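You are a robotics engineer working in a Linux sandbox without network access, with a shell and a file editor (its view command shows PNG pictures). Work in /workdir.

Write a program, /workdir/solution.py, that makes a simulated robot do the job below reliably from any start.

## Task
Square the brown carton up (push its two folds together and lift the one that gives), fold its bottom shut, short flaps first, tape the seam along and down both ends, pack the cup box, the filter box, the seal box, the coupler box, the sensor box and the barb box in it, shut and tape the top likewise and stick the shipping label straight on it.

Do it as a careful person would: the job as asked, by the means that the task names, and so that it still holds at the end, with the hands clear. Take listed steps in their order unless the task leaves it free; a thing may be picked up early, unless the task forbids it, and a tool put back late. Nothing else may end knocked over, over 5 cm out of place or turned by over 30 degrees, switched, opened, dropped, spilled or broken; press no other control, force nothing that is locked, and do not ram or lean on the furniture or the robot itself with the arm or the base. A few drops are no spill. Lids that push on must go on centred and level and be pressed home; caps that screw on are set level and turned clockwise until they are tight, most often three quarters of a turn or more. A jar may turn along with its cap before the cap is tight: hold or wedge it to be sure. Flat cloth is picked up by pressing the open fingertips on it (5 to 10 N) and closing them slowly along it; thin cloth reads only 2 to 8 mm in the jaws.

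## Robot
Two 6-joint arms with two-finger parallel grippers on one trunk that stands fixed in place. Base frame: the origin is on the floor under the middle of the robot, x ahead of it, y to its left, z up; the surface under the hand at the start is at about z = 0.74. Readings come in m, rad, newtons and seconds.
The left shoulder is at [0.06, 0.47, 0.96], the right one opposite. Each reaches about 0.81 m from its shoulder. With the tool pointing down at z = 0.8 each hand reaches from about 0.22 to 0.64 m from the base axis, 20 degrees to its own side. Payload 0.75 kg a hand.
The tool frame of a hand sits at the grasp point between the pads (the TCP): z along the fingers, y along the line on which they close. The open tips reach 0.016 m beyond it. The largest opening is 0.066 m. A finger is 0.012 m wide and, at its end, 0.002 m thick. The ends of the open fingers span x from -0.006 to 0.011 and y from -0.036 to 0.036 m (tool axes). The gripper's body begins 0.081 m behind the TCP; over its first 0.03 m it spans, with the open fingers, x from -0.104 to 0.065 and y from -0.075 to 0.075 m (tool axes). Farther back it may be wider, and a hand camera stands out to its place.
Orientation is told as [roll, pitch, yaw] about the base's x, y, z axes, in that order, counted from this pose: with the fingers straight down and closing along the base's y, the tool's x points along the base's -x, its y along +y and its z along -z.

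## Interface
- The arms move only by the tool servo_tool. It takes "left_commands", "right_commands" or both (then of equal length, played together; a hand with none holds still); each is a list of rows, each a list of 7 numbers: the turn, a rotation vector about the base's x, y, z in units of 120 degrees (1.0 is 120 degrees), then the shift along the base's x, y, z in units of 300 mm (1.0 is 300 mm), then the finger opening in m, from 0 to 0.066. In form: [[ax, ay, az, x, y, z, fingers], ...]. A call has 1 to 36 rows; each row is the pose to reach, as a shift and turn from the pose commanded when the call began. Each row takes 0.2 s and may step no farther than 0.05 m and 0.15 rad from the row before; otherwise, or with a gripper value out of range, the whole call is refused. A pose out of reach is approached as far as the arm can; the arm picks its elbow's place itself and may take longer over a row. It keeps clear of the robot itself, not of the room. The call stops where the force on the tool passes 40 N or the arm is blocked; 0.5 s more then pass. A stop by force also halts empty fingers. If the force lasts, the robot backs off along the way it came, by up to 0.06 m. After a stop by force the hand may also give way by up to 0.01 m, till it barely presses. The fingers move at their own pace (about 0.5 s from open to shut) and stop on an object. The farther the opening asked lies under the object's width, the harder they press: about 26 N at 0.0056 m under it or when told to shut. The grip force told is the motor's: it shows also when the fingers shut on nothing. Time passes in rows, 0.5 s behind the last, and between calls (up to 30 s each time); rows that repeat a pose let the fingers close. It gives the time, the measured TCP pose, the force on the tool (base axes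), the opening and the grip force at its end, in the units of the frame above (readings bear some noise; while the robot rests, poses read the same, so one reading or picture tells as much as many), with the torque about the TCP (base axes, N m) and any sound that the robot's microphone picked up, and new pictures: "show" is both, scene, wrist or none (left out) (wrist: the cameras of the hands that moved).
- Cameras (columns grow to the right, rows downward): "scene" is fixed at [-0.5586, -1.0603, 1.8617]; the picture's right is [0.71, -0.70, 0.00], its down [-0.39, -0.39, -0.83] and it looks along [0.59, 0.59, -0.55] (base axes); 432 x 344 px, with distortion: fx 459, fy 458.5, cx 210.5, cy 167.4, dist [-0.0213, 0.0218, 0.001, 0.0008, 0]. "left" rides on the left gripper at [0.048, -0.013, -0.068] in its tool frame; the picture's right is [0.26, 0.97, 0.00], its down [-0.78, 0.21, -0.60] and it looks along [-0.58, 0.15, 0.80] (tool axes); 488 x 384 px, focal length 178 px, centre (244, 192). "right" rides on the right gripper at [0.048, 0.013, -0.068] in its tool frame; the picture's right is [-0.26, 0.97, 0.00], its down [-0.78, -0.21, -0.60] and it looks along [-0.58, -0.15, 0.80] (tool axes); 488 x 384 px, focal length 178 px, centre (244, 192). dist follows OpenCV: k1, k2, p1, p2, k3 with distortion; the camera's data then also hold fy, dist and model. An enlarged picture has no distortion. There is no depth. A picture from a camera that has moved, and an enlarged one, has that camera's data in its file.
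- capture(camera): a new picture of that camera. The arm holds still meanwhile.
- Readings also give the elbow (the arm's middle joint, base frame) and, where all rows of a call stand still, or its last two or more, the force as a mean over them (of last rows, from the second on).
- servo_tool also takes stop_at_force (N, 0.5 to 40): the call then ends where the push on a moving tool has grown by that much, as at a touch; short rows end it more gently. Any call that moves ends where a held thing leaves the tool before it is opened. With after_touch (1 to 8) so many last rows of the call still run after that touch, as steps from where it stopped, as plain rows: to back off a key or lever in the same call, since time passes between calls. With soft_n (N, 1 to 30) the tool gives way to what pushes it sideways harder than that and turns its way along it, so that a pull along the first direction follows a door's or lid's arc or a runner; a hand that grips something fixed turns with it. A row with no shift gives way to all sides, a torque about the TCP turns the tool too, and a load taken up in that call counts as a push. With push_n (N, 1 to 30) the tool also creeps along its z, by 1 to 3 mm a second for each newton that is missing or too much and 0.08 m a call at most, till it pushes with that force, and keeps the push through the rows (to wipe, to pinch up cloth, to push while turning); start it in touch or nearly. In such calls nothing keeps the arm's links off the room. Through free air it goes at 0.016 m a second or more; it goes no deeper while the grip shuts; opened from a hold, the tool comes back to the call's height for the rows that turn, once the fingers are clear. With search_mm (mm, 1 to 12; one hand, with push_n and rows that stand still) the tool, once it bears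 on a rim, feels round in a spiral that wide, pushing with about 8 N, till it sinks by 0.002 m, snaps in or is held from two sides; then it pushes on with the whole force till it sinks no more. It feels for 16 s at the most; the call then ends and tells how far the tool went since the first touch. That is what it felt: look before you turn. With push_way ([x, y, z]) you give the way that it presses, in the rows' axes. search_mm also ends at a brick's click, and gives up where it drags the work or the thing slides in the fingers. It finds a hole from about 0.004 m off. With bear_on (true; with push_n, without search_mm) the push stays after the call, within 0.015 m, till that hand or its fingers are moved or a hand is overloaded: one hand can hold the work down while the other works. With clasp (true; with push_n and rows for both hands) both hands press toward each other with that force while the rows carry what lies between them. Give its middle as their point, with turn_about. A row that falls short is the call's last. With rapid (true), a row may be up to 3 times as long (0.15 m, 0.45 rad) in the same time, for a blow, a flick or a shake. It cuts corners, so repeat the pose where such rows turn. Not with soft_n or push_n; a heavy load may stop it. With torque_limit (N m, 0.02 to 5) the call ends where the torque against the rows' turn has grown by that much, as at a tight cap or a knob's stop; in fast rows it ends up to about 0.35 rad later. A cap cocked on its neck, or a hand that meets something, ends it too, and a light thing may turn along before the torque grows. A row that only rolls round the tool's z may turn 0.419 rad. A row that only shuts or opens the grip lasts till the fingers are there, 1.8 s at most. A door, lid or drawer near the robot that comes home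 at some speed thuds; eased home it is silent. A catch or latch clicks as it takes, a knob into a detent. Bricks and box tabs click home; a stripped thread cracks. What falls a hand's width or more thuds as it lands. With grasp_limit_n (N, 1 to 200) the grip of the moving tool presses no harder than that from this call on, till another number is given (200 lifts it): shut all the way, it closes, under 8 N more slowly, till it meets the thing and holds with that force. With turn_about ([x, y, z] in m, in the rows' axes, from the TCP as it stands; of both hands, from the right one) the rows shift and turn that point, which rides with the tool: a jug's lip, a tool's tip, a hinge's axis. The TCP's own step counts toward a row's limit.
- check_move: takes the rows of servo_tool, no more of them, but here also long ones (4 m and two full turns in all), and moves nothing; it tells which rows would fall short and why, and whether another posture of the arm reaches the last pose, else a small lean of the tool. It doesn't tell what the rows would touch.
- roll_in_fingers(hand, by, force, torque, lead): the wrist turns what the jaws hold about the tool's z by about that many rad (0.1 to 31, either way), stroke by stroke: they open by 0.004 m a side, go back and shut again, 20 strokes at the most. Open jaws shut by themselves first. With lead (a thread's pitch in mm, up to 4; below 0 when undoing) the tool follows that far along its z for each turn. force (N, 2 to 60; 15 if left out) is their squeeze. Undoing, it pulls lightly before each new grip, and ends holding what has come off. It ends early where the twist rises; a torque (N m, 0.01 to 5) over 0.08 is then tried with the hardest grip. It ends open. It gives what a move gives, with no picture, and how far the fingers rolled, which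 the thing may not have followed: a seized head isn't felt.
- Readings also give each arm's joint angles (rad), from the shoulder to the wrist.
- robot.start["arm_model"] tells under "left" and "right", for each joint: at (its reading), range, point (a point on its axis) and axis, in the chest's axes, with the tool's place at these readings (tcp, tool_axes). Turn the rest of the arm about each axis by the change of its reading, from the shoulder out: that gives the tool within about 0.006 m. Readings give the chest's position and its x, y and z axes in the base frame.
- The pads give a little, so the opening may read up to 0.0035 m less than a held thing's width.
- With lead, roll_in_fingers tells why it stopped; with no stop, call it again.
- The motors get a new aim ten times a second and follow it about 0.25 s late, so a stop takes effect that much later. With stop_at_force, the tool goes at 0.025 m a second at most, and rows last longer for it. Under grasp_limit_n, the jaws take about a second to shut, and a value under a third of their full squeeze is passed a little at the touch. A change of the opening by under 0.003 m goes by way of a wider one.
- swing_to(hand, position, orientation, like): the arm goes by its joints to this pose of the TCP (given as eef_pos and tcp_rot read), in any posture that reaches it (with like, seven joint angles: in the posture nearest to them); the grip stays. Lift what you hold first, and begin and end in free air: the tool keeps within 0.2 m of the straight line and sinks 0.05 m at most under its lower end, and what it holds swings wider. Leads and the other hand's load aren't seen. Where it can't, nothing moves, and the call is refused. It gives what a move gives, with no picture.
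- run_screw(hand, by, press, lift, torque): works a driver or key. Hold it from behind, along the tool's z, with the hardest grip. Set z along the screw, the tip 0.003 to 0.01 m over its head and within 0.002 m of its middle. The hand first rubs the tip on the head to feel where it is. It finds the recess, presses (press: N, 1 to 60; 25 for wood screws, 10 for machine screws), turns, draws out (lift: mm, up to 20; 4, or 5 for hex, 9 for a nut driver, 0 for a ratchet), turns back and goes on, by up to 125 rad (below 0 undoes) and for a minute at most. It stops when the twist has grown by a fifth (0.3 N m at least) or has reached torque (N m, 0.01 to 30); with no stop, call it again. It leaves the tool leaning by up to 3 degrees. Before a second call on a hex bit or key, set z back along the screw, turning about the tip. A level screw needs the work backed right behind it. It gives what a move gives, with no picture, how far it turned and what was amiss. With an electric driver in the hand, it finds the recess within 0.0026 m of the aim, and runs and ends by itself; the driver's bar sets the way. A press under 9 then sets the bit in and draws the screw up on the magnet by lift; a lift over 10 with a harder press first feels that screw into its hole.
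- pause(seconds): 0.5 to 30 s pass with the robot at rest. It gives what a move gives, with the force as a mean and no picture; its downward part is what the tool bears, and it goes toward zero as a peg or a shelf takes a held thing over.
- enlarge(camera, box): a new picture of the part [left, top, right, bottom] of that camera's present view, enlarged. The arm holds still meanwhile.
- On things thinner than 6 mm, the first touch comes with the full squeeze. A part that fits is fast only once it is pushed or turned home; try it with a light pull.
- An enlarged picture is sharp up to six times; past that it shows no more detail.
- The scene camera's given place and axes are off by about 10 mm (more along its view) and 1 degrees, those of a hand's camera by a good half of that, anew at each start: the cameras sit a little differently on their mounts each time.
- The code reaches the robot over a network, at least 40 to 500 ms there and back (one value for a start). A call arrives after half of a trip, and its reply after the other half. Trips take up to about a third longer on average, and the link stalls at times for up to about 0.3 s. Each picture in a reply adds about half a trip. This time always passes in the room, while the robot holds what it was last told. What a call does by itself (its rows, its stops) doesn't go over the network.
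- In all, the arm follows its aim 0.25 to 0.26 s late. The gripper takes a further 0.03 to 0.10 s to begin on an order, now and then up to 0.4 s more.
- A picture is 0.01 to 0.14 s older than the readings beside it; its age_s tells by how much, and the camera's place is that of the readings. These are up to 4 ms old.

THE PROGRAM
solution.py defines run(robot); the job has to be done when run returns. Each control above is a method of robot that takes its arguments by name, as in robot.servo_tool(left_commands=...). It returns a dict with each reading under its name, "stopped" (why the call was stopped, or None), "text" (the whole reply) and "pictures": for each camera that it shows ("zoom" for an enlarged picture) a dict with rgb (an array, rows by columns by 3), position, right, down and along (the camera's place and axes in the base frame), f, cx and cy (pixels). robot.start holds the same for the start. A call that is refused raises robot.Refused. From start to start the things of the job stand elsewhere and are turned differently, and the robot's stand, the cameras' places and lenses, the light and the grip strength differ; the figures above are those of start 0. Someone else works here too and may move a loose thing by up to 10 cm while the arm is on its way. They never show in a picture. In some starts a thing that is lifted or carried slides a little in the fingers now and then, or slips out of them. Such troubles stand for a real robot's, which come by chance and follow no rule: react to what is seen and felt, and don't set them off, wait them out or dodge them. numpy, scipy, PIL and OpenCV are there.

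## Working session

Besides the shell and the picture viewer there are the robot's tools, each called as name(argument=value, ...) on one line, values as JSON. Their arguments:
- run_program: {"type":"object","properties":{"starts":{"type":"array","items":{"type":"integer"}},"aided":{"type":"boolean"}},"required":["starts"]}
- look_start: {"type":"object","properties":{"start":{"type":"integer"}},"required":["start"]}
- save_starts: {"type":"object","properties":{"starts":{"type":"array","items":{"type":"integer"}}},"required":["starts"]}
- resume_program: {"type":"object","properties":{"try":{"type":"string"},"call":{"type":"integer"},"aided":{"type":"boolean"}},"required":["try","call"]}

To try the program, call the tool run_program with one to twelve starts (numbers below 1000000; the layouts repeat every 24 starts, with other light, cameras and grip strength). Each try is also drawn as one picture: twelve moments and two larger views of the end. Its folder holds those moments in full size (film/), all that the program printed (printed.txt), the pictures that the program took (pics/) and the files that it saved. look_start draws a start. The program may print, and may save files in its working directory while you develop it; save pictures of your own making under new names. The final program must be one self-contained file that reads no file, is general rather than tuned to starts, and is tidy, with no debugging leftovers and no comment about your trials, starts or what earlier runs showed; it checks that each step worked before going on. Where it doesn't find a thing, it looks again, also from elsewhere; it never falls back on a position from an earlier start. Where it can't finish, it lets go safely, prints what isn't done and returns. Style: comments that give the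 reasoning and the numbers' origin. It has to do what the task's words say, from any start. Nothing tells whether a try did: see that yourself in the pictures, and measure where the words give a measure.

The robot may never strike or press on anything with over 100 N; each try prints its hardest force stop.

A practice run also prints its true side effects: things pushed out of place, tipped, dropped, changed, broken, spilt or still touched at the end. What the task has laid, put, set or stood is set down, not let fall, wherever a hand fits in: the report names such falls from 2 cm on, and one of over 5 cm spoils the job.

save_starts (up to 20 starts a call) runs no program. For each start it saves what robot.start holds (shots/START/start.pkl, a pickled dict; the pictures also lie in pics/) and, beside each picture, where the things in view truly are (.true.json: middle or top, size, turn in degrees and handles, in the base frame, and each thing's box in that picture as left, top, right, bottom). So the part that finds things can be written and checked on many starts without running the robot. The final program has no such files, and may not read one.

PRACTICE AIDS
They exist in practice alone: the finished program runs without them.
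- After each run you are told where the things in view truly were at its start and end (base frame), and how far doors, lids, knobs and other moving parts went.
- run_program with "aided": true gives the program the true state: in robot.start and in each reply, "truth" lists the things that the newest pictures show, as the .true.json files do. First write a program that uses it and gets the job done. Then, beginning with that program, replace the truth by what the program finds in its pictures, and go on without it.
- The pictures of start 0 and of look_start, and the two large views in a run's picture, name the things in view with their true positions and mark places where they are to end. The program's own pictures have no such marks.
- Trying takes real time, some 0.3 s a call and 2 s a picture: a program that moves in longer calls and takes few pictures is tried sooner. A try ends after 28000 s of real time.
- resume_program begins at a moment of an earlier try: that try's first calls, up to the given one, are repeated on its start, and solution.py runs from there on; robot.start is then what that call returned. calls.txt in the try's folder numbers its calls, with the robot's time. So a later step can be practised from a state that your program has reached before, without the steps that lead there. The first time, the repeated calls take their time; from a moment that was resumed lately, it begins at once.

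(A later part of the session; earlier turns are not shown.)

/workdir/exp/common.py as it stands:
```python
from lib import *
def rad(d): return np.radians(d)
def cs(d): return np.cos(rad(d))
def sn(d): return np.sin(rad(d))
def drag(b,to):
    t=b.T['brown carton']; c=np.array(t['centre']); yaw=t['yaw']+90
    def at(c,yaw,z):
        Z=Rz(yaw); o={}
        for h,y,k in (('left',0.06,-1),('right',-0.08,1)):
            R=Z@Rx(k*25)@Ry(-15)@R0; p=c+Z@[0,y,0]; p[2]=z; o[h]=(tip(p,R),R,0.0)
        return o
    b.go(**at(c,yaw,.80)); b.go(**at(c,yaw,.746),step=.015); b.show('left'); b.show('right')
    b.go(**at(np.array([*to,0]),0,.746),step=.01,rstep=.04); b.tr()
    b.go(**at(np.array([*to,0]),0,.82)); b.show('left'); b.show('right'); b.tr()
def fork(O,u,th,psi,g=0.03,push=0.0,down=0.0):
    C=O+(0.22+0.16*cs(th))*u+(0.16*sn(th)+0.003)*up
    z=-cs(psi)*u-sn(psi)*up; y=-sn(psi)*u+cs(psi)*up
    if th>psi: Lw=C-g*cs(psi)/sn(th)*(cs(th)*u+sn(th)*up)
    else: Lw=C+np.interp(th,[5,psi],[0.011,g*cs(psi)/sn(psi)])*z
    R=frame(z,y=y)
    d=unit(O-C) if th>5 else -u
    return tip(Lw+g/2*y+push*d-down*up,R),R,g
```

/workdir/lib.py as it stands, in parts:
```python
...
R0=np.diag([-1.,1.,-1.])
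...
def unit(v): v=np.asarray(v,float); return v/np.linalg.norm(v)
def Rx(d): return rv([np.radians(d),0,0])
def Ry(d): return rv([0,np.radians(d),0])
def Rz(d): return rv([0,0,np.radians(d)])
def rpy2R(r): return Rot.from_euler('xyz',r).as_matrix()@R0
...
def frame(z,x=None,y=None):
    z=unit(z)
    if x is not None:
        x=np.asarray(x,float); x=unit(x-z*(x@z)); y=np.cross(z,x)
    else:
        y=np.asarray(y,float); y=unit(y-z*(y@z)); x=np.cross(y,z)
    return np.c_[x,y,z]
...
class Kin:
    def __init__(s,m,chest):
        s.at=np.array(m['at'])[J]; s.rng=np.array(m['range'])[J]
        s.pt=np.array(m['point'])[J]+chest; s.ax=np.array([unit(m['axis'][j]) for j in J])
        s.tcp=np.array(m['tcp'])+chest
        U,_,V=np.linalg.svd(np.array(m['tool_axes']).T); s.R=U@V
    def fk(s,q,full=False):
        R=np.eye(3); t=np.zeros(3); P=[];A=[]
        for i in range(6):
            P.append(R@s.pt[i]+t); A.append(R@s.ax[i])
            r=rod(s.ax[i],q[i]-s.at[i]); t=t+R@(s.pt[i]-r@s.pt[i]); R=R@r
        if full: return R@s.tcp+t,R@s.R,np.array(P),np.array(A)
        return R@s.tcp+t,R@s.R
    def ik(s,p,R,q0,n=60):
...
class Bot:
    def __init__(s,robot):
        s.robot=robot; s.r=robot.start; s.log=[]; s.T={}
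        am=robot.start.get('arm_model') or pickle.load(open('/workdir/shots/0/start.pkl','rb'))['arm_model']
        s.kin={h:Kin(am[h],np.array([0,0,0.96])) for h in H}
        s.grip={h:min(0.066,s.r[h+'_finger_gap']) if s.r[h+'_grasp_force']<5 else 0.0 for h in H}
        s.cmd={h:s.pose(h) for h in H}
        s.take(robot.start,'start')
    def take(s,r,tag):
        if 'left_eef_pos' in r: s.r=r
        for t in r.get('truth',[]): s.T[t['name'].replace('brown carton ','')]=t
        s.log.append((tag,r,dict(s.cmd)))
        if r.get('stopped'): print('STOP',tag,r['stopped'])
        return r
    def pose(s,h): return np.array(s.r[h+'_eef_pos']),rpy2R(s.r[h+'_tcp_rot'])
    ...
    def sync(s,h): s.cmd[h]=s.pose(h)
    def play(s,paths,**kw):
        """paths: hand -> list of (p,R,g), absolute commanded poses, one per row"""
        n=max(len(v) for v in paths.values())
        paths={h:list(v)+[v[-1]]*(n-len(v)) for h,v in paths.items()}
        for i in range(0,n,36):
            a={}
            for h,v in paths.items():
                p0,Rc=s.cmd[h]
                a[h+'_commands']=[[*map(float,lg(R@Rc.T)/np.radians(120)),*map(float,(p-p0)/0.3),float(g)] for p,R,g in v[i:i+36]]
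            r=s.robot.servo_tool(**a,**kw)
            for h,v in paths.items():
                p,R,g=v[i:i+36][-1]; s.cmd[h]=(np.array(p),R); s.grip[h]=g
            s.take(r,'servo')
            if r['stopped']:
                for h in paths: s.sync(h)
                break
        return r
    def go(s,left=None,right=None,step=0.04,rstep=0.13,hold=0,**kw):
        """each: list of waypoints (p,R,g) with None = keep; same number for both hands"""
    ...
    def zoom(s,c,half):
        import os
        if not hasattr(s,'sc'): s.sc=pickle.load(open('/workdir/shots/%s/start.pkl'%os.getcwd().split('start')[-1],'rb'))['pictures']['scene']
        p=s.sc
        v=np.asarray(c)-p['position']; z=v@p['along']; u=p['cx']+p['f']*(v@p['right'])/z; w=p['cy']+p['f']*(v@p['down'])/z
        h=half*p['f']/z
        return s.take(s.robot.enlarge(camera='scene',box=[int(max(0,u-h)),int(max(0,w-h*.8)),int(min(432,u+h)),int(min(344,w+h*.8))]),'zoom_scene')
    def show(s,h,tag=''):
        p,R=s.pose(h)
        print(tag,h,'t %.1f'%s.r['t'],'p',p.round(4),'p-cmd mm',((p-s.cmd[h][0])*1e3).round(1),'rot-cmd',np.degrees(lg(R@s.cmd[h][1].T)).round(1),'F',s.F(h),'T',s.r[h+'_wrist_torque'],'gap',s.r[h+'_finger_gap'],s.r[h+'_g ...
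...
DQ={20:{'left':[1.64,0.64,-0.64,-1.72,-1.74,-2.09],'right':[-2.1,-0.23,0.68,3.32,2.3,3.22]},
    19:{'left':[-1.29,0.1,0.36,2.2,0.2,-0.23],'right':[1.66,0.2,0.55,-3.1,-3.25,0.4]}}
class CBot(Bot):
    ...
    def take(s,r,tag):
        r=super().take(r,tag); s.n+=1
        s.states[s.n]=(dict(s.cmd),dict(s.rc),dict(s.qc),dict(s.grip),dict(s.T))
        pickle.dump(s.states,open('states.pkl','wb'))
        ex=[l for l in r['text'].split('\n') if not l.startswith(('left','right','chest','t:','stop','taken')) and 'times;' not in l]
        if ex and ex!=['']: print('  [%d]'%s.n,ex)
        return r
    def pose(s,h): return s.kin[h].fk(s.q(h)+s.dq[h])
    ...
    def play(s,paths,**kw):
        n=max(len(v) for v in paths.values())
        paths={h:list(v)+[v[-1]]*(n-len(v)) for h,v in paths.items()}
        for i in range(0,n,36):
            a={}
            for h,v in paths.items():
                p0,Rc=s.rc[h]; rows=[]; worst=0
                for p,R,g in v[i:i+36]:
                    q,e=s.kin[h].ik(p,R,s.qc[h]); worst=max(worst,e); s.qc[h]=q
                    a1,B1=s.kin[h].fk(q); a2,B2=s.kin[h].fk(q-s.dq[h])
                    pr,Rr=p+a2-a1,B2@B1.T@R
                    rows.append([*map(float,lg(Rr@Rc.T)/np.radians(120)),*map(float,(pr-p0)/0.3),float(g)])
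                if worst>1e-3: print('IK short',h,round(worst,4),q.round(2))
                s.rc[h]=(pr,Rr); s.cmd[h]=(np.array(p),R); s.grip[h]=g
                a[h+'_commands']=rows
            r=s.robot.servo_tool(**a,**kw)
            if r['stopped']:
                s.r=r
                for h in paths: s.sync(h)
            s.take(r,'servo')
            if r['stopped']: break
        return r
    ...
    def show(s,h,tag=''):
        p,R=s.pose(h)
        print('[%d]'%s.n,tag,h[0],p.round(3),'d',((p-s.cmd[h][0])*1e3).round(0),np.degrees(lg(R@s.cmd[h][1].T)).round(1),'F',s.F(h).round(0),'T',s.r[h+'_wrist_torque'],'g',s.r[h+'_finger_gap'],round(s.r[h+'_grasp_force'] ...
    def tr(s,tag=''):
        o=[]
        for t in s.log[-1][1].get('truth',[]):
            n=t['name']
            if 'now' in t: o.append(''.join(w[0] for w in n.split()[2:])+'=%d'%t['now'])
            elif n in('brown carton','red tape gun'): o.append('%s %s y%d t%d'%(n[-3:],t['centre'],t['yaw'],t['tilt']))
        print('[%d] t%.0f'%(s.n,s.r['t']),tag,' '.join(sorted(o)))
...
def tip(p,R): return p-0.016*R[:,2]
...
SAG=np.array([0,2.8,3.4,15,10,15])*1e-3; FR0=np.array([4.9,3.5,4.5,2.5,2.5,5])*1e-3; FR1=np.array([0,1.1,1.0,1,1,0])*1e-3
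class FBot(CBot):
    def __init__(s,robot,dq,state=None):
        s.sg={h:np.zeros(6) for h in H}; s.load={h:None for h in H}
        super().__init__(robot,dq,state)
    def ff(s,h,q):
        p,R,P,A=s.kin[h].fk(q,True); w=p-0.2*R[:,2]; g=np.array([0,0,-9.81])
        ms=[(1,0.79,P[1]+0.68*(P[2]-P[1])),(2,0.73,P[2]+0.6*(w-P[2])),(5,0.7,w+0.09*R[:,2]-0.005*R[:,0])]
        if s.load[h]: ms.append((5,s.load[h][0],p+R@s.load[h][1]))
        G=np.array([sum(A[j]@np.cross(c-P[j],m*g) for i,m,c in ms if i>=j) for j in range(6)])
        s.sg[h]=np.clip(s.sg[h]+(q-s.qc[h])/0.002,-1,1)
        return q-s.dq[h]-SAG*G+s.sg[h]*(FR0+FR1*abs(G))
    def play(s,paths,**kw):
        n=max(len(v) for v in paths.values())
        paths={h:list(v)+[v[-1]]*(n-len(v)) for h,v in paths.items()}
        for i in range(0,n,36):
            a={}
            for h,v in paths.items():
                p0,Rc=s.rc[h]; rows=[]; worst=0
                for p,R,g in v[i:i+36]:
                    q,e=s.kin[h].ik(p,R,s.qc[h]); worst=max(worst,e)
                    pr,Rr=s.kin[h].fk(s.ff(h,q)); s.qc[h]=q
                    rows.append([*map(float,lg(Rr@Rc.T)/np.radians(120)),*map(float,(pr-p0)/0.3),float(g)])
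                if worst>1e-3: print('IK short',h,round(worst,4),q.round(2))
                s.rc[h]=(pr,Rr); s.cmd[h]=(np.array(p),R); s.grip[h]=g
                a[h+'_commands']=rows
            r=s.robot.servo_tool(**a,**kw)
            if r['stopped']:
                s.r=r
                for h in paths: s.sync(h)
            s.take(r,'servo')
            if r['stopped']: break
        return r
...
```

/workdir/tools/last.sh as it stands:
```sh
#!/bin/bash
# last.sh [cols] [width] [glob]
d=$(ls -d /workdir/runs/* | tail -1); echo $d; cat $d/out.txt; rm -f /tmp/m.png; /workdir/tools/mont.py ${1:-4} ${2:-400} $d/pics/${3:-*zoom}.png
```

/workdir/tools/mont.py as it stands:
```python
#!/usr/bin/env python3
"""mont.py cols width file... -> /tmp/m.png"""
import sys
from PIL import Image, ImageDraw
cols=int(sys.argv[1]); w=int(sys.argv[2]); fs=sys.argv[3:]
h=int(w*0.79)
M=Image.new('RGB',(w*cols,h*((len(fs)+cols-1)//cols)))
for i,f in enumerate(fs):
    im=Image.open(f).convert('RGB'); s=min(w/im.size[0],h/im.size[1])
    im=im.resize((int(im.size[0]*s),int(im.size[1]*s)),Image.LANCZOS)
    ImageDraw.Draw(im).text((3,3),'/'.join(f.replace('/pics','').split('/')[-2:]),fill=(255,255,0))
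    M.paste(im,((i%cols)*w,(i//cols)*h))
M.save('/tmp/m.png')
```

View /tmp/m.png

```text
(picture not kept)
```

```bash
cd /workdir && cat > tools/lay.py <<'E'
import json,glob,numpy as np,pickle
L={}
for s in range(24):
    T={}
    for f in glob.glob('/workdir/shots/%d/pics/*.true.json'%s):
        for t in json.load(open(f))['things']: T[t['name']]=t
    L[s]=T
    def f(n,k='centre'):
        return '%.2f %5.2f %4d'%(T[n][k][0],T[n][k][1],T[n]['yaw']) if n in T else '      -        '
    bx=[T[n]['centre'] for n in T if n.endswith(' box')]
    print('%2d'%s,'in',f('brown carton inside','top'),'| gun',f('red tape gun'),'| board',f('parts board'),'| lab',f('shipping label'),'| minbox y %.2f'%min([b[1] for b in bx]+[9]),len(bx))
pickle.dump(L,open('/workdir/lay.pkl','wb'))
E
python tools/lay.py; cat tools/ortho_all.py
```

```text
 0 in 0.36  0.09  -75 | gun       -         | board       -         | lab 0.47 -0.47 -106 | minbox y 0.30 6
 1 in 0.39  0.06  -76 | gun       -         | board 0.56  0.43  118 | lab 0.46 -0.45 -116 | minbox y 0.34 6
 2 in 0.44  0.14  -95 | gun       -         | board       -         | lab 0.54 -0.48  -72 | minbox y 0.39 6
 3 in 0.42  0.10  -87 | gun       -         | board       -         | lab 0.42 -0.45  -88 | minbox y 0.39 6
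 4 in 0.45  0.07  -96 | gun       -         | board       -         | lab 0.54 -0.46  -81 | minbox y 0.30 6
 5 in 0.44 -0.01  -78 | gun       -         | board 0.52  0.28 -114 | lab 0.51 -0.58  -77 | minbox y 0.20 6
 6 in 0.40  0.11  -99 | gun       -         | board 0.44  0.44 -142 | lab 0.41 -0.47  -78 | minbox y 0.34 6
 7 in 0.44  0.13  -93 | gun       -         | board 0.56  0.41  -93 | lab 0.43 -0.40  -88 | minbox y 0.36 6
 8 in 0.37  0.17  -92 | gun       -         | board 0.48  0.47 -136 | lab 0.43 -0.38  -62 | minbox y 0.38 6
 9 in 0.38  0.13  -89 | gun       -         | board 0.52  0.44  123 | lab 0.50 -0.39  -84 | minbox y 0.35 6
10 in 0.34  0.09  -90 | gun       -         | board       -         | lab 0.42 -0.43  -90 | minbox y 0.32 6
11 in 0.38  0.22 -103 | gun       -         | board 0.53  0.52  -46 | lab 0.43 -0.41 -104 | minbox y 0.43 6
12 in 0.34  0.07  -89 | gun       -         | board       -         | lab 0.41 -0.52 -106 | minbox y 0.32 6
13 in 0.37 -0.05  -65 | gun       -         | board 0.53  0.30  -25 | lab 0.45 -0.54 -105 | minbox y 0.22 6
14 in 0.41  0.16  -91 | gun       -         | board       -         | lab 0.50 -0.41 -114 | minbox y 0.37 6
15 in 0.42  0.03  -85 | gun       -         | board 0.49  0.40  153 | lab 0.57 -0.51  -84 | minbox y 0.30 6
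16 in 0.38  0.12 -110 | gun       -         | board       -         | lab 0.42 -0.43  -90 | minbox y 0.39 6
17 in 0.42  0.06  -80 | gun       -         | board 0.48  0.39  -58 | lab 0.43 -0.50  -83 | minbox y 0.31 6
18 in 0.37  0.07  -74 | gun       -         | board       -         | lab 0.40 -0.47  -94 | minbox y 0.29 6
19 in 0.47  0.18  -90 | gun       -         | board 0.63  0.46 -174 | lab 0.47 -0.46  -72 | minbox y 0.37 6
20 in 0.37  0.05  -74 | gun       -         | board 0.51  0.40  132 | lab 0.41 -0.46  -89 | minbox y 0.30 6
21 in 0.41  0.17 -116 | gun       -         | board 0.38  0.40  -93 | lab 0.48 -0.51  -78 | minbox y 0.35 6
22 in 0.42  0.12  -79 | gun       -         | board 0.52  0.48  -92 | lab 0.56 -0.50  -80 | minbox y 0.43 6
23 in 0.49 -0.01  -90 | gun       -         | board 0.54  0.28 -175 | lab 0.57 -0.53  -90 | minbox y 0.19 6
import pickle,numpy as np,cv2
from PIL import Image
res=0.0045
xs=np.arange(1.0,0.05,-res); ys=np.arange(0.75,-0.7,-res)
X,Y=np.meshgrid(xs,ys,indexing='ij'); out=[]
for s in range(24):
    p=pickle.load(open(f'shots/{s}/start.pkl','rb'))['pictures']['scene']
    v=np.stack([X,Y,0*X+0.74],-1)-p['position']; z=v@p['along']
    im=cv2.remap(p['rgb'],(p['cx']+p['f']*(v@p['right'])/z).astype('f4'),(p['cy']+p['f']*(v@p['down'])/z).astype('f4'),cv2.INTER_LINEAR)
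    for x in (0.2,0.4,0.6,0.8):
        for y in np.arange(-0.6,0.7,0.2): cv2.circle(im,(int((0.75-y)/res),int((1-x)/res)),2 if abs(y)<.01 and x==0.4 else 1,(0,255,0),-1)
    cv2.putText(im,str(s),(3,14),0,0.5,(255,255,0)); out.append(im)
Image.fromarray(np.vstack([np.hstack(out[i:i+6]) for i in range(0,24,6)])).save('/tmp/m.png')
```

```bash
cd /workdir && cat > solution.py <<'E'
import sys
sys.path[:0]=["/workdir","/workdir/exp"]
from common import *
I=np.interp
def run(robot):
    b=FBot(robot,DQ[20],('020_start20',6))
    t=b.T['brown carton']; u=Rz(t['yaw'])@[1,0,0]; O=np.array(t['centre'])-0.11*u; O[2]=.74
    def stop(O,pitch,d,z=0):
        R=frame(sn(pitch)*u-cs(pitch)*up,y=-u); return tip(O+d*u+z*up,R),R,0.002
    def rep(): b.show('left'); b.show('right'); b.zoom(O+.2*u+.08*up,.25); b.tr()
    p,R,g=fork(O,u,2,72,push=-0.015)
    b.go(left=[stop(O,20,-.02,.05)],right=[(p+.05*up,R,g)])
    b.go(left=[stop(O,20,-.02,-.001)],right=[(p,R,g)],step=.012); rep()
    b.go(left=stop(O,20,.010),right=fork(O,u,2,72,push=.014),step=.005); rep()
    Ot=lambda t:O+0.12*(1-cs(min(t,90)))*u
    for ths in ((6,10,15),(20,30,40),(50,60,70,80,90)):
        b.go(left=[stop(Ot(t),I(t,[30,80],[20,45]),I(t,[20,60],[.010,-.002])) for t in ths],right=[fork(Ot(t),u,t,I(t,[10,80],[72,50]),push=I(t,[20,60],[.014,.002])) for t in ths],step=.008); rep()
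    O1=Ot(90)
    b.go(right=fork(O1,u,90,50,down=.008),step=.004); b.go(left=stop(O1,45,-.03,.01),step=.01); b.go(left=stop(O1,45,-.25,.15)); rep()
    for ths in ((100,110,120),(130,140,150),(155,)):
        b.go(right=[fork(O1,u,t,I(t,[90,150],[50,60]),down=I(t,[110,140],[.008,0])) for t in ths],step=.008); rep()
    b.go(right=[fork(O1,u,t,I(t,[90,150],[50,60]),down=I(t,[100,150],[-.02,0])) for t in range(150,85,-10)],step=.012); b.tr()
    b.go(right=fork(O1,u,90,50,push=-.08)); rep()
    b.take(robot.pause(seconds=20),'p'); b.tr()
E
```

```text
(no output)
```

resume_program(try="020_start20", call=6, aided=true)

```text
start 20: the program ran to its end; ended at 61 s after 25 calls; force stops 1, the hardest at 40 N; side effects: tape gun was pushed out of place; picture: runs/021_start20/film.png
truly, at the start (base frame, m): brown carton middle [0.409, 0.059, 0.742], turned -74.0 degrees; cup box middle [0.599, 0.407, 0.765], turned 135.0 degrees; brown carton inside top [0.369, 0.047, 0.823], turned -74.0 degrees; filter box middle [0.535, 0.478, 0.765], turned 128.0 degrees; seal box middle [0.539, 0.354, 0.765], turned 130.0 degrees; coupler box middle [0.475, 0.425, 0.765], turned 137.0 degrees; sensor box middle [0.479, 0.3, 0.765], turned 136.0 degrees; barb box middle [0.416, 0.372, 0.765], turned 129.0 degrees; shipping label middle [0.409, -0.455, 0.815], turned -89.0 degrees; brown carton front bottom flap middle [0.324, 0.034, 0.742], turned to 0.0 degrees (shut 90.0, open 0.0); brown carton left bottom flap middle [0.319, 0.064, 0.748], turned to 0.0 degrees (shut 90.0, open 0.0); brown carton back bottom flap middle [0.369, -0.119, 0.751], turned to 0.0 degrees (shut 90.0, open 0.0); brown carton left wall middle [0.401, 0.088, 0.748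], turned to 2.0 degrees (shut 90.0, open 0.0); brown carton back wall middle [0.454, -0.094, 0.751], turned to 178.0 degrees (shut 90.0, open 0.0); parts board middle [0.513, 0.395, 0.744], turned 132.0 degrees; brown carton left top flap middle [0.482, 0.112, 0.748], turned to 0.0 degrees (shut 90.0, open 0.0)
truly, at the end (base frame, m): brown carton middle [0.437, -0.013, 0.742], turned -85.0 degrees; cup box middle [0.599, 0.407, 0.765], turned 135.0 degrees; brown carton inside top [0.396, -0.017, 0.823], turned -85.0 degrees; filter box middle [0.535, 0.478, 0.765], turned 128.0 degrees; seal box middle [0.539, 0.354, 0.765], turned 130.0 degrees; coupler box middle [0.475, 0.425, 0.765], turned 137.0 degrees; sensor box middle [0.479, 0.3, 0.765], turned 136.0 degrees; barb box middle [0.416, 0.372, 0.765], turned 129.0 degrees; shipping label middle [0.409, -0.455, 0.815], turned -89.0 degrees; parts board middle [0.513, 0.395, 0.744], turned 132.0 degrees; brown carton back wall middle [0.452, -0.172, 0.751], turned to 178.0 degrees (shut 90.0, open 0.0); brown carton back bottom flap middle [0.364, -0.18, 0.751], turned to 0.3 degrees (shut 90.0, open 0.0); brown carton back top flap middle [0.541, -0.163, 0.751], turned to 0.2 degrees (shut 90.0, open 0.0); red tape gun middle [0.443, -0.345, 0.769], turned 4.0 degrees; brown carton front bottom flap middle [0.349, -0.021, 0.742], turned to 0.1 degrees (shut 90.0, open 0.0); brown carton left wall middle [0.435, 0.017, 0.748], turned to 2.0 degrees (shut 90.0, open 0.0)
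truly, parts that move: brown carton front bottom flap turns from 90 (shut) to 0 (open) degrees: 0 at the start, -0.1 to 0.1 on the way, 0.1 at the end; brown carton left bottom flap turns from 90 (shut) to 0 (open) degrees: 0 at the start, 0 to 0.1 on the way, 0.1 at the end; brown carton back bottom flap turns from 90 (shut) to 0 (open) degrees: 0 at the start, 0 to 0.3 on the way, 0.3 at the end; brown carton left wall turns from 90 (shut) to 0 (open) degrees: 2 at the start, 2 to 2 on the way, 2 at the end; brown carton back wall turns from 90 (shut) to 0 (open) degrees: 178 at the start, 178 to 178 on the way, 178 at the end; brown carton left top flap turns from 90 (shut) to 0 (open) degrees: 0 at the start, 0 to 0.1 on the way, 0.1 at the end; brown carton front top flap turns from 90 (shut) to 0 (open) degrees: 0 at the start, 0 to 0.1 on the way, 0.1 at the end; brown carton back top flap turns from 90 (shut) to 0 (open) degrees: 0 at the start, 0 to 0.2 on the way, 0.2 at the end
```

```bash
cd /workdir && tools/last.sh 5 320 | cut -c1-150
```

```text
/workdir/runs/021_start20
[8]  l [0.41  0.235 0.755] d [-2.  1.  1.] [-0.   0.4 -0.1] F [-5.  2.  8.] T [0.05, 0.02, 0.04] g 0.0019 0
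[8]  r [ 0.439 -0.171  0.759] d [-1.  2.  1.] [0.3 0.1 0.1] F [-1.  0.  1.] T [-0.02, 0.03, -0.07] g 0.0297 0
[9] t13  bbf=0 btf=0 bw=178 gun [0.438, -0.288, 0.769] y7 t0 lbf=0 ltf=0 lw=2 ton [0.421, 0.099, 0.744] y-86 t1
[10]  l [0.413 0.217 0.754] d [-0. 13. -1.] [0.6 0.8 0.3] F [-11.  13.  10.] T [0.02, 0.08, -0.07] g 0.001 0
[10]  r [ 0.445 -0.156  0.759] d [  7. -12.   1.] [-0.8  0.3 -0.7] F [ -5. -10.   6.] T [-0.04, -0.04, 0.06] g 0.0303 2
[11] t15  bbf=0 btf=0 bw=178 gun [0.438, -0.288, 0.769] y7 t0 lbf=0 ltf=0 lw=2 ton [0.422, 0.106, 0.744] y-85 t1
[12]  l [0.414 0.217 0.754] d [-0. 17. -1.] [0.9 1.2 0.5] F [-15.  17.  15.] T [0.12, 0.01, -0.01] g 0.0018 0
[12]  r [ 0.445 -0.157  0.787] d [  7. -14.  -5.] [-1.   0.2 -1. ] F [ 4. -2. -3.] T [-0.12, -0.11, 0.02] g 0.0309 3
[13] t17  bbf=0 btf=0 bw=178 gun [0.438, -0.288, 0.769] y7 t0 lbf=0 ltf=0 lw=2 ton [0.422, 0.105, 0.752] y-85 t3
STOP servo stopped in row 9 (left hand): the force on the tool passed its limit at 40 N (the readings are from after the stop); the commanded pose is 
[14]  l [0.417 0.211 0.755] d [0. 0. 0.] [0. 0. 0.] F [-0. -1.  1.] T [-0.06, -0.11, -0.03] g 0.0012 0
[14]  r [ 0.45  -0.159  0.836] d [0. 0. 0.] [0. 0. 0.] F [ 0. -0.  0.] T [0.0, 0.01, 0.02] g 0.0301 0
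[15] t19  bw=178 fbf=0 ftf=0 gun [0.438, -0.288, 0.769] y7 t0 lbf=0 ltf=0 lw=2 ton [0.426, 0.099, 0.744] y-85 t1
[16]  l [0.427 0.103 0.757] d [6. 1. 6.] [-0.1 -1.   0.5] F [-4.  4.  1.] T [-0.03, 0.03, -0.04] g 0.0017 0
[16]  r [ 0.439 -0.124  0.909] d [2. 4. 5.] [ 0.1 -0.8  0.3] F [ 0. -1. -3.] T [0.03, -0.03, -0.02] g 0.0301 0
[17] t23  bbf=0 bw=178 fbf=0 ftf=0 lbf=0 ltf=0 lw=2 ton [0.438, -0.013, 0.745] y-85 t2
[20]  l [0.409 0.349 0.909] d [ 6. -1.  7.] [-0.5 -0.8  1. ] F [-2.  0. -2.] T [0.0, -0.03, 0.03] g 0.002 0
[20]  r [ 0.437 -0.123  0.903] d [0. 6. 5.] [ 0.4 -0.8  0.6] F [-0.  0.  1.] T [-0.02, 0.08, 0.02] g 0.0301 0
[21] t28  bbf=0 btf=0 bw=178 fbf=0 ftf=0 lw=2 ton [0.437, -0.013, 0.742] y-85 t0
[22]  l [0.41  0.349 0.91 ] d [ 6. -0.  9.] [-0.4 -0.9  0.7] F [ 1. -0. -2.] T [-0.02, -0.07, 0.01] g 0.002 0
[22]  r [ 0.433 -0.053  0.887] d [2. 4. 6.] [ 0.5 -1.2  0.1] F [-4. -4.  0.] T [-0.02, 0.05, 0.07] g 0.0301 0
[23] t31  bbf=0 bw=178 fbf=0 ftf=0 lbf=0 ltf=0 lw=2 ton [0.437, -0.013, 0.742] y-85 t0
[24]  l [0.41  0.349 0.911] d [ 7. -1. 10.] [-0.4 -1.1  0.6] F [-0.  0. -2.] T [0.01, -0.07, 0.01] g 0.002 0
[24]  r [ 0.432 -0.009  0.836] d [3. 5. 6.] [ 0.4 -1.   0. ] F [-3. -3.  0.] T [-0.03, 0.01, 0.07] g 0.0301 0
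[25] t34  bw=178 fbf=0 ftf=0 lbf=0 ltf=0 lw=2 ton [0.437, -0.013, 0.742] y-85 t0
[26]  l [0.41  0.349 0.911] d [ 7. -1. 10.] [-0.4 -1.1  0.6] F [ 0. -0. -2.] T [0.03, -0.06, 0.02] g 0.002 0
[26]  r [ 0.431 -0.01   0.822] d [2. 3. 5.] [ 0.3 -0.9  0. ] F [-1. -0.  1.] T [0.01, -0.02, -0.07] g 0.0301 0
[27] t34  bbf=0 bw=178 fbf=0 ftf=0 lbf=0 ltf=0 lw=2 ton [0.437, -0.013, 0.742] y-85 t0
[28] t39  bbf=0 btf=0 bw=178 fbf=0 ftf=0 lw=2 ton [0.437, -0.013, 0.742] y-85 t0
[29]  l [0.41  0.349 0.912] d [ 7. -1. 10.] [-0.4 -1.2  0.6] F [ 0. -0. -2.] T [-0.04, -0.03, 0.03] g 0.002 0
[29]  r [ 0.445 -0.189  0.956] d [3. 4. 3.] [ 0.2 -0.8  0.1] F [ 4.  2. -0.] T [0.0, 0.0, -0.05] g 0.0301 0
[30] t40  bbf=0 btf=0 bw=178 fbf=0 gun [0.443, -0.345, 0.769] y4 t0 lw=2 ton [0.437, -0.013, 0.742] y-85 t0
[31] t61  bbf=0 btf=0 bw=178 fbf=0 gun [0.443, -0.345, 0.769] y4 t0 lw=2 ton [0.437, -0.013, 0.742] y-85 t0
```

View /tmp/m.png

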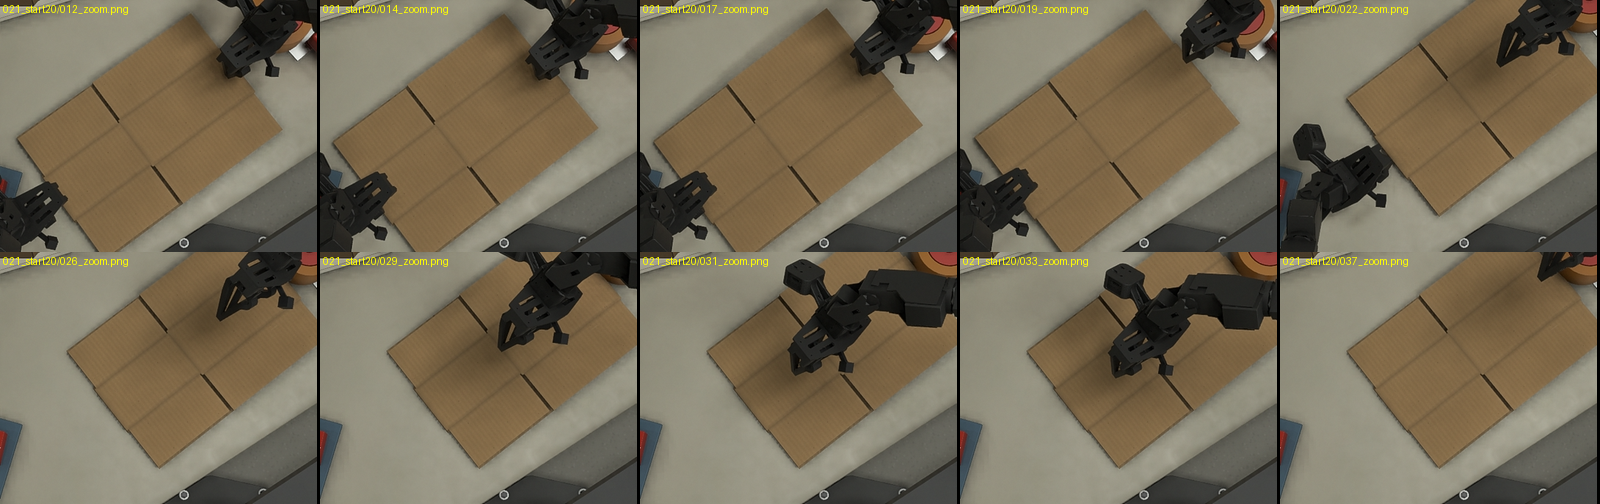

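```bash
cd /workdir
python - <<'E'
s=open('lib.py').read()
s=s.replace("pr,Rr=s.kin[h].fk(s.ff(h,q)); s.qc[h]=q","s.qm[h]=s.ff(h,q); pr,Rr=s.kin[h].fk(s.qm[h]); s.qc[h]=q")
s=s.replace("s.sg={h:np.zeros(6) for h in H};","s.qm={}; s.sg={h:np.zeros(6) for h in H};")
open('lib.py','w').write(s)
E
cat > solution.py <<'E'
import sys
sys.path[:0]=["/workdir","/workdir/exp"]
from common import *
def run(robot):
    b=FBot(robot,DQ[20],('020_start20',6)); D=[]; h='left'
    for p,R in (([0.36,0.25,0.74],Rz(-35)@R0),([0.56,0.225,0.74],Rz(-25)@Ry(-20)@Rx(15)@R0)):
        p=tip(np.array(p),R)
        b.go(left=[(p+.06*up,R,0.03),(p-.015*up,R,0.03)],step=.015)
        for d in ([1,0,0],[0,1,0],[-1,0,0],[0,-1,0],[1,1.4,0],[-1,-1.4,0],[0,0,-.5],[0,0,.5],[1.5,2,0],[-1.5,-2,0],[0,0,0]):
            r=b.go(left=(p-.015*up+0.008*np.array(d),),step=.005)
            D.append((b.qm[h],b.q(h),b.F(h),np.array(r[h+'_wrist_torque']),np.array(r[h+'_eef_pos']),rpy2R(r[h+'_tcp_rot'])))
        for a in (4,-4):
            r=b.go(left=(None,Rz(a)@R),step=.005)
            D.append((b.qm[h],b.q(h),b.F(h),np.array(r[h+'_wrist_torque']),np.array(r[h+'_eef_pos']),rpy2R(r[h+'_tcp_rot'])))
        b.go(left=(p+.1*up,))
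    pickle.dump((D,b.kin),open('k.pkl','wb'))
E
cat > tools/stiff.py <<'E'
import sys; sys.path[:0]=['/workdir','/workdir/tools']
from lib import *
import glob
D,kin=pickle.load(open(sorted(glob.glob('/workdir/runs/*/k.pkl'))[-1],'rb')); k=kin['left']; E=[];T=[]
for qm,q,F,M,p,R in D:
    q=k.ik(p,R,q)[0]; p,R,P,A=k.fk(q,True); Jm=np.r_[np.cross(A,p-P).T,A.T]; w=p-0.2*R[:,2]; g=np.array([0,0,-9.81])
    ms=[(1,0.79,P[1]+0.68*(P[2]-P[1])),(2,0.73,P[2]+0.6*(w-P[2])),(5,0.7,w+0.09*R[:,2]-0.005*R[:,0])]
    G=np.array([sum(A[j]@np.cross(c-P[j],m*g) for i,m,c in ms if i>=j) for j in range(6)])
    E.append((q-qm-SAG*G)*1e3); T.append(Jm.T@np.r_[F,M])
    if len(E)<14: print(p.round(4),F,E[-1].round(0),T[-1].round(2))
E=np.array(E);T=np.array(T)
for j in range(6): print(j,np.polyfit(E[:,j]*1e-3,T[:,j],1).round(1),np.corrcoef(E[:,j],T[:,j])[0,1].round(2))
E
```

```text
(no output)
```

resume_program(try="020_start20", call=6, aided=true)

```text
start 20: the program ran to its end; ended at 55 s after 30 calls; force stops 3, the hardest at 48 N; side effects: none; picture: runs/022_start20/film.png
truly, at the start (base frame, m): brown carton middle [0.409, 0.059, 0.742], turned -74.0 degrees; cup box middle [0.599, 0.407, 0.765], turned 135.0 degrees; brown carton inside top [0.369, 0.047, 0.823], turned -74.0 degrees; filter box middle [0.535, 0.478, 0.765], turned 128.0 degrees; seal box middle [0.539, 0.354, 0.765], turned 130.0 degrees; coupler box middle [0.475, 0.425, 0.765], turned 137.0 degrees; sensor box middle [0.479, 0.3, 0.765], turned 136.0 degrees; barb box middle [0.416, 0.372, 0.765], turned 129.0 degrees; shipping label middle [0.409, -0.455, 0.815], turned -89.0 degrees; brown carton front bottom flap middle [0.324, 0.034, 0.742], turned to 0.0 degrees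 (shut 90.0, open 0.0); brown carton left bottom flap middle [0.319, 0.064, 0.748], turned to 0.0 degrees (shut 90.0, open 0.0); brown carton back bottom flap middle [0.369, -0.119, 0.751], turned to 0.0 degrees (shut 90.0, open 0.0); brown carton left wall middle [0.401, 0.088, 0.748], turned to 2.0 degrees (shut 90.0, open 0.0); brown carton back wall middle [0.454, -0.094, 0.751], turned to 178.0 degrees (shut 90.0, open 0.0); parts board middle [0.513, 0.395, 0.744], turned 132.0 degrees; brown carton left top flap middle [0.482, 0.112, 0.748], turned to 0.0 degrees (shut 90.0, open 0.0)
truly, at the end (base frame, m): brown carton middle [0.421, 0.099, 0.742], turned -86.0 degrees; cup box middle [0.599, 0.407, 0.765], turned 135.0 degrees; brown carton inside top [0.379, 0.096, 0.823], turned -86.0 degrees; filter box middle [0.535, 0.478, 0.765], turned 128.0 degrees; seal box middle [0.539, 0.354, 0.765], turned 130.0 degrees; coupler box middle [0.475, 0.425, 0.765], turned 137.0 degrees; sensor box middle [0.479, 0.3, 0.765], turned 136.0 degrees; barb box middle [0.416, 0.372, 0.765], turned 129.0 degrees; shipping label middle [0.409, -0.455, 0.815], turned -89.0 degrees; brown carton back wall middle [0.432, -0.061, 0.751], turned to 178.0 degrees (shut 90.0, open 0.0); brown carton left wall middle [0.419, 0.129, 0.748], turned to 2.0 degrees (shut 90.0, open 0.0); brown carton back bottom flap middle [0.343, -0.067, 0.751], turned to 0.0 degrees (shut 90.0, open 0.0); brown carton front bottom flap middle [0.333, 0.093, 0.742], turned to 0.0 degrees (shut 90.0, open 0.0); brown carton back top flap middle [0.521, -0.055, 0.751], turned to 0.0 degrees (shut 90.0, open 0.0); brown carton left top flap middle [0.504, 0.135, 0.748], turned to 0.0 degrees (shut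 90.0, open 0.0); brown carton front top flap middle [0.51, 0.105, 0.742], turned to 0.0 degrees (shut 90.0, open 0.0)
truly, parts that move: brown carton front bottom flap turns from 90 (shut) to 0 (open) degrees: 0 at the start, 0 to 0 on the way, 0 at the end; brown carton left bottom flap turns from 90 (shut) to 0 (open) degrees: 0 at the start, 0 to 0 on the way, 0 at the end; brown carton back bottom flap turns from 90 (shut) to 0 (open) degrees: 0 at the start, 0 to 0 on the way, 0 at the end; brown carton left wall turns from 90 (shut) to 0 (open) degrees: 2 at the start, 2 to 2 on the way, 2 at the end; brown carton back wall turns from 90 (shut) to 0 (open) degrees: 178 at the start, 178 to 178 on the way, 178 at the end; brown carton left top flap turns from 90 (shut) to 0 (open) degrees: 0 at the start, 0 to 0 on the way, 0 at the end; brown carton back top flap turns from 90 (shut) to 0 (open) degrees: 0 at the start, 0 to 0 on the way, 0 at the end; brown carton front top flap turns from 90 (shut) to 0 (open) degrees: 0 at the start, 0 to 0 on the way, 0 at the end
```

```bash
cd /workdir && python tools/stiff.py; cat $(ls -d runs/*|tail -1)/out.txt
```

```text
[0.3576 0.2603 0.7571] [-23.1  13.4  41.9] [ 15. -54.  23.   7.  37.  -0.] [ 0.91 -9.81  4.6   0.37  5.73 -0.06]
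[0.3572 0.2613 0.7571] [-8.1 -0.8 19.9] [ 19. -28.  -6.   9.  20.   3.] [ 1.75 -5.64 -0.37  0.64  1.63  0.19]
[0.3572 0.262  0.7571] [-1.6  6.6 23. ] [-18. -26. -11.  -8.  21.  -6.] [-1.4  -6.9  -1.33 -0.5   1.46 -0.23]
[0.3574 0.2617 0.7571] [ 0.9 -0.1  4.6] [-21. -58.  32.  -9.  18. -10.] [-0.14 -1.69 -1.   -0.01  0.01 -0.02]
[0.3587 0.2614 0.7571] [-15.6   3.2  25.7] [ 34. -48.   9.  14.  34.   3.] [ 2.39 -5.9   2.52  0.96  3.57 -0.09]
[0.3583 0.2621 0.7573] [ 0.5 -0.1  3.7] [-41. -49.   9. -16.  36. -18.] [-0.   -1.36 -0.76 -0.05  0.01 -0.07]
[0.3607 0.2641 0.7573] [0.8 1.  4.9] [-15. -60.   9.  -5.  44. -13.] [-0.45 -1.8  -0.88 -0.11  0.01 -0.02]
[0.3616 0.2599 0.7575] [-3.3  6.  17.4] [ -9. -36.  -5.   0.  16. -10.] [-0.89 -4.77  0.02 -0.38  1.63 -0.23]
[0.3627 0.2597 0.7571] [-16.3   1.7  27. ] [ 47. -46.   4.  23.  24.  -2.] [ 2.99 -6.52  2.08  1.2   3.42 -0.08]
[0.361  0.2593 0.7575] [-6.  18.7 30.6] [-56. -48.   6. -12.  21. -25.] [-3.94 -7.69  1.92 -1.52  3.59 -0.43]
[0.3618 0.2597 0.7573] [-6.2  6.4 24.7] [  0. -42.  -3.   3.  22.  -3.] [-0.49 -6.82 -0.02 -0.1   2.25 -0.14]
[0.3616 0.2602 0.757 ] [-8.9 11.  24.6] [ -0. -46.   5.  -6.  19. -14.] [-1.11 -6.1   1.84 -0.54  2.95 -0.34]
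[0.3617 0.2592 0.7572] [-11.9   6.9  27.3] [ -1. -45.   1.   3.  23.  22.] [-0.05 -7.03  1.49  0.37  3.05  0.49]
0 [53.8 -0. ] 0.9
1 [52.9 -3.5] 0.36
2 [97.3  0.3] 0.71
3 [33.6  0.2] 0.65
4 [65.9  0.7] 0.6
5 [ 8.8 -0.1] 0.6
STOP servo stopped in row 3 (left hand): the force on the tool passed its limit at 41 N (the readings are from after the stop); the commanded pose is now the measured one
STOP servo stopped in row 6 (left hand): the force on the tool passed its limit at 41 N (the readings are from after the stop); the commanded pose is now the measured one
STOP servo stopped in row 4 (left hand): the force on the tool passed its limit at 48 N (the readings are from after the stop); the commanded pose is now the measured one
```

```bash
cd /workdir
python - <<'E'
s=open('lib.py').read()
s=s.replace("""        if s.load[h]: ms.append((5,s.load[h][0],p+R@s.load[h][1]))
""","""        X=np.cross(A,p-P)@s.f[h]
        if s.load[h]: X=X-np.cross(A,p+R@s.load[h][1]-P)@g*s.load[h][0]
""")
s=s.replace("return q-s.dq[h]-SAG*G+s.sg[h]*(FR0+FR1*abs(G))","return q-s.dq[h]-SAG*G+COMP*X+s.sg[h]*(FR0+FR1*abs(G-X))")
s=s.replace("class FBot(CBot):","COMP=np.array([15,5.5,5.5,15,10,45])*1e-3\nclass FBot(CBot):")
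s=s.replace("s.qm={};","s.qm={}; s.f={h:np.zeros(3) for h in H};")
a,b=s.split("class FBot(CBot):")
b=b.replace("def play(s,paths,**kw):\n","def play(s,paths,F={},**kw):\n        f0=dict(s.f)\n")
b=b.replace("for p,R,g in v[i:i+36]:\n","for k,(p,R,g) in enumerate(v[i:i+36]):\n                    if h in F: s.f[h]=f0[h]+(np.array(F[h],float)-f0[h])*(i+k+1)/n\n")
b=b.replace("        super().__init__(robot,dq,state)\n","""        super().__init__(robot,dq,state)
        import os
        if state and os.path.exists('/workdir/runs/%s/st2.pkl'%state[0]): s.f,s.sg,s.load=pickle.load(open('/workdir/runs/%s/st2.pkl'%state[0],'rb'))[state[1]]
    def take(s,r,tag):
        r=super().take(r,tag); s.__dict__.setdefault('st2',{})[s.n]=(dict(s.f),dict(s.sg),dict(s.load)); pickle.dump(s.st2,open('st2.pkl','wb'))
        if r.get('stopped'): raise SystemExit
        return r
    def show(s,h,tag=''):
        p,R=s.pose(h); f=lambda v:' '.join('%d'%round(x) for x in v)
        print('[%d]'%s.n,tag,h[0],f(p*1e3),'| d',f((p-s.cmd[h][0])*1e3),'| F',f(s.F(h)),'| g %.1f'%(s.r[h+'_finger_gap']*1e3))
""")
open('lib.py','w').write(a+"class FBot(CBot):"+b)
E
cat > solution.py <<'E'
import sys
sys.path[:0]=["/workdir","/workdir/exp"]
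from common import *
I=np.interp
def run(robot):
    b=FBot(robot,DQ[20],('020_start20',6))
    t=b.T['brown carton']; u=Rz(t['yaw'])@[1,0,0]; O=np.array(t['centre'])-0.11*u; O[2]=.74
    def stop(O,pitch,d=0,z=0.003):
        R=frame(sn(pitch)*u-cs(pitch)*up,y=-u); return tip(O+(d-.003)*u+z*up,R),R,0.002
    def C(O,th): return O+(0.22+0.16*cs(th))*u+(0.16*sn(th))*up
    def side(O,th,pitch,d=0,z=0):
        R=frame(-sn(pitch)*u-cs(pitch)*up,x=u); return tip(C(O,th)+0.006*R[:,0]-d*u+z*up,R),R,0.04
    def rep(): b.show('left'); b.show('right'); b.zoom(O+.2*u+.08*up,.25); b.tr()
    def sq(f,th): d=unit(C(O,th)-O); return {'left':f*d,'right':-f*d}
    b.go(left=[stop(O,20,-.015,.05)],right=[side(O,2,15,-.012,.08)])
    b.go(left=[stop(O,20,-.015)],right=[side(O,2,15,-.012)],step=.012)
    b.go(left=[stop(O,20)],right=[side(O,2,15)],step=.005); rep()
    b.go(left=(None,),right=(None,),hold=4,F=sq(10,2)); rep()
    Ot=lambda t:O+0.12*(1-cs(min(t,90)))*u
    for ths,f in (((6,10,15),10),((20,30,40),4),((50,60,70,80,90),2),((100,112),2)):
        b.go(left=[stop(Ot(t),I(t,[30,100],[20,52])) for t in ths],right=[side(Ot(t),t,I(t,[10,80],[15,45]),z=-I(t,[10,90],[0,.008])) for t in ths],step=.008,F=sq(f,ths[-1])); rep()
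    O1=Ot(90)
    b.go(left=stop(O1,52,-.2,.01),step=.02,F={'left':[0,0,0]}); rep()
    for ths in ((120,130,140,150),(155,)):
        b.go(right=[side(O1,t,45,d=-I(t,[112,150],[0,.008]),z=-I(t,[112,150],[.008,0])) for t in ths],step=.008); rep()
    b.go(right=[side(O1,t,45,d=-.01,z=I(t,[100,150],[.02,0])) for t in range(150,85,-10)],step=.012,F={'right':[0,0,0]}); b.tr()
    b.go(right=side(O1,90,45,-.05,.05)); rep()
    b.take(robot.pause(seconds=20),'p'); b.tr()
E
sed -i 's/b.go(left=stop(O1,52,-.2,.01),step/b.go(left=[stop(O1,52,-.04,.03),stop(O1,52,-.25,.15)],step/' solution.py
```

```text
(no output)
```

resume_program(try="020_start20", call=6, aided=true)

```text
start 20: the program ran to its end; ended at 63 s after 24 calls; force stops 0; side effects: none; picture: runs/023_start20/film.png
truly, at the start (base frame, m): brown carton middle [0.409, 0.059, 0.742], turned -74.0 degrees; cup box middle [0.599, 0.407, 0.765], turned 135.0 degrees; brown carton inside top [0.369, 0.047, 0.823], turned -74.0 degrees; filter box middle [0.535, 0.478, 0.765], turned 128.0 degrees; seal box middle [0.539, 0.354, 0.765], turned 130.0 degrees; coupler box middle [0.475, 0.425, 0.765], turned 137.0 degrees; sensor box middle [0.479, 0.3, 0.765], turned 136.0 degrees; barb box middle [0.416, 0.372, 0.765], turned 129.0 degrees; shipping label middle [0.409, -0.455, 0.815], turned -89.0 degrees; brown carton front bottom flap middle [0.324, 0.034, 0.742], turned to 0.0 degrees (shut 90.0, open 0.0); brown carton left bottom flap middle [0.319, 0.064, 0.748], turned to 0.0 degrees (shut 90.0, open 0.0); brown carton back bottom flap middle [0.369, -0.119, 0.751], turned to 0.0 degrees (shut 90.0, open 0.0); brown carton left wall middle [0.401, 0.088, 0.748],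 turned to 2.0 degrees (shut 90.0, open 0.0); brown carton back wall middle [0.454, -0.094, 0.751], turned to 178.0 degrees (shut 90.0, open 0.0); parts board middle [0.513, 0.395, 0.744], turned 132.0 degrees; brown carton left top flap middle [0.482, 0.112, 0.748], turned to 0.0 degrees (shut 90.0, open 0.0)
truly, at the end (base frame, m): brown carton middle [0.433, 0.033, 0.742], turned -84.0 degrees; cup box middle [0.599, 0.407, 0.765], turned 135.0 degrees; brown carton inside top [0.391, 0.028, 0.823], turned -84.0 degrees; filter box middle [0.535, 0.478, 0.765], turned 128.0 degrees; seal box middle [0.539, 0.354, 0.765], turned 130.0 degrees; coupler box middle [0.475, 0.425, 0.765], turned 137.0 degrees; sensor box middle [0.479, 0.3, 0.765], turned 136.0 degrees; barb box middle [0.416, 0.372, 0.765], turned 129.0 degrees; shipping label middle [0.409, -0.455, 0.815], turned -89.0 degrees; parts board middle [0.513, 0.395, 0.744], turned 132.0 degrees; red tape gun middle [0.44, -0.301, 0.769], turned 2.0 degrees; brown carton back wall middle [0.451, -0.126, 0.751], turned to 178.0 degrees (shut 90.0, open 0.0); brown carton back bottom flap middle [0.363, -0.136, 0.751], turned to 0.2 degrees (shut 90.0, open 0.0); brown carton back top flap middle [0.539, -0.116, 0.751], turned to 0.2 degrees (shut 90.0, open 0.0); label feeder middle [0.435, -0.455, 0.777], turned -89.0 degrees; brown carton front bottom flap middle [0.345, 0.023, 0.742], turned to 0.0 degrees (shut 90.0, open 0.0)
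truly, parts that move: brown carton front bottom flap turns from 90 (shut) to 0 (open) degrees: 0 at the start, 0 to 0 on the way, 0 at the end; brown carton left bottom flap turns from 90 (shut) to 0 (open) degrees: 0 at the start, 0 to 0.1 on the way, 0.1 at the end; brown carton back bottom flap turns from 90 (shut) to 0 (open) degrees: 0 at the start, 0 to 0.2 on the way, 0.2 at the end; brown carton left wall turns from 90 (shut) to 0 (open) degrees: 2 at the start, 2 to 2 on the way, 2 at the end; brown carton back wall turns from 90 (shut) to 0 (open) degrees: 178 at the start, 178 to 178 on the way, 178 at the end; brown carton left top flap turns from 90 (shut) to 0 (open) degrees: 0 at the start, 0 to 0.1 on the way, 0.1 at the end; brown carton back top flap turns from 90 (shut) to 0 (open) degrees: 0 at the start, 0 to 0.2 on the way, 0.2 at the end; brown carton front top flap turns from 90 (shut) to 0 (open) degrees: 0.1 at the start, 0.1 to 0.1 on the way, 0.1 at the end
```

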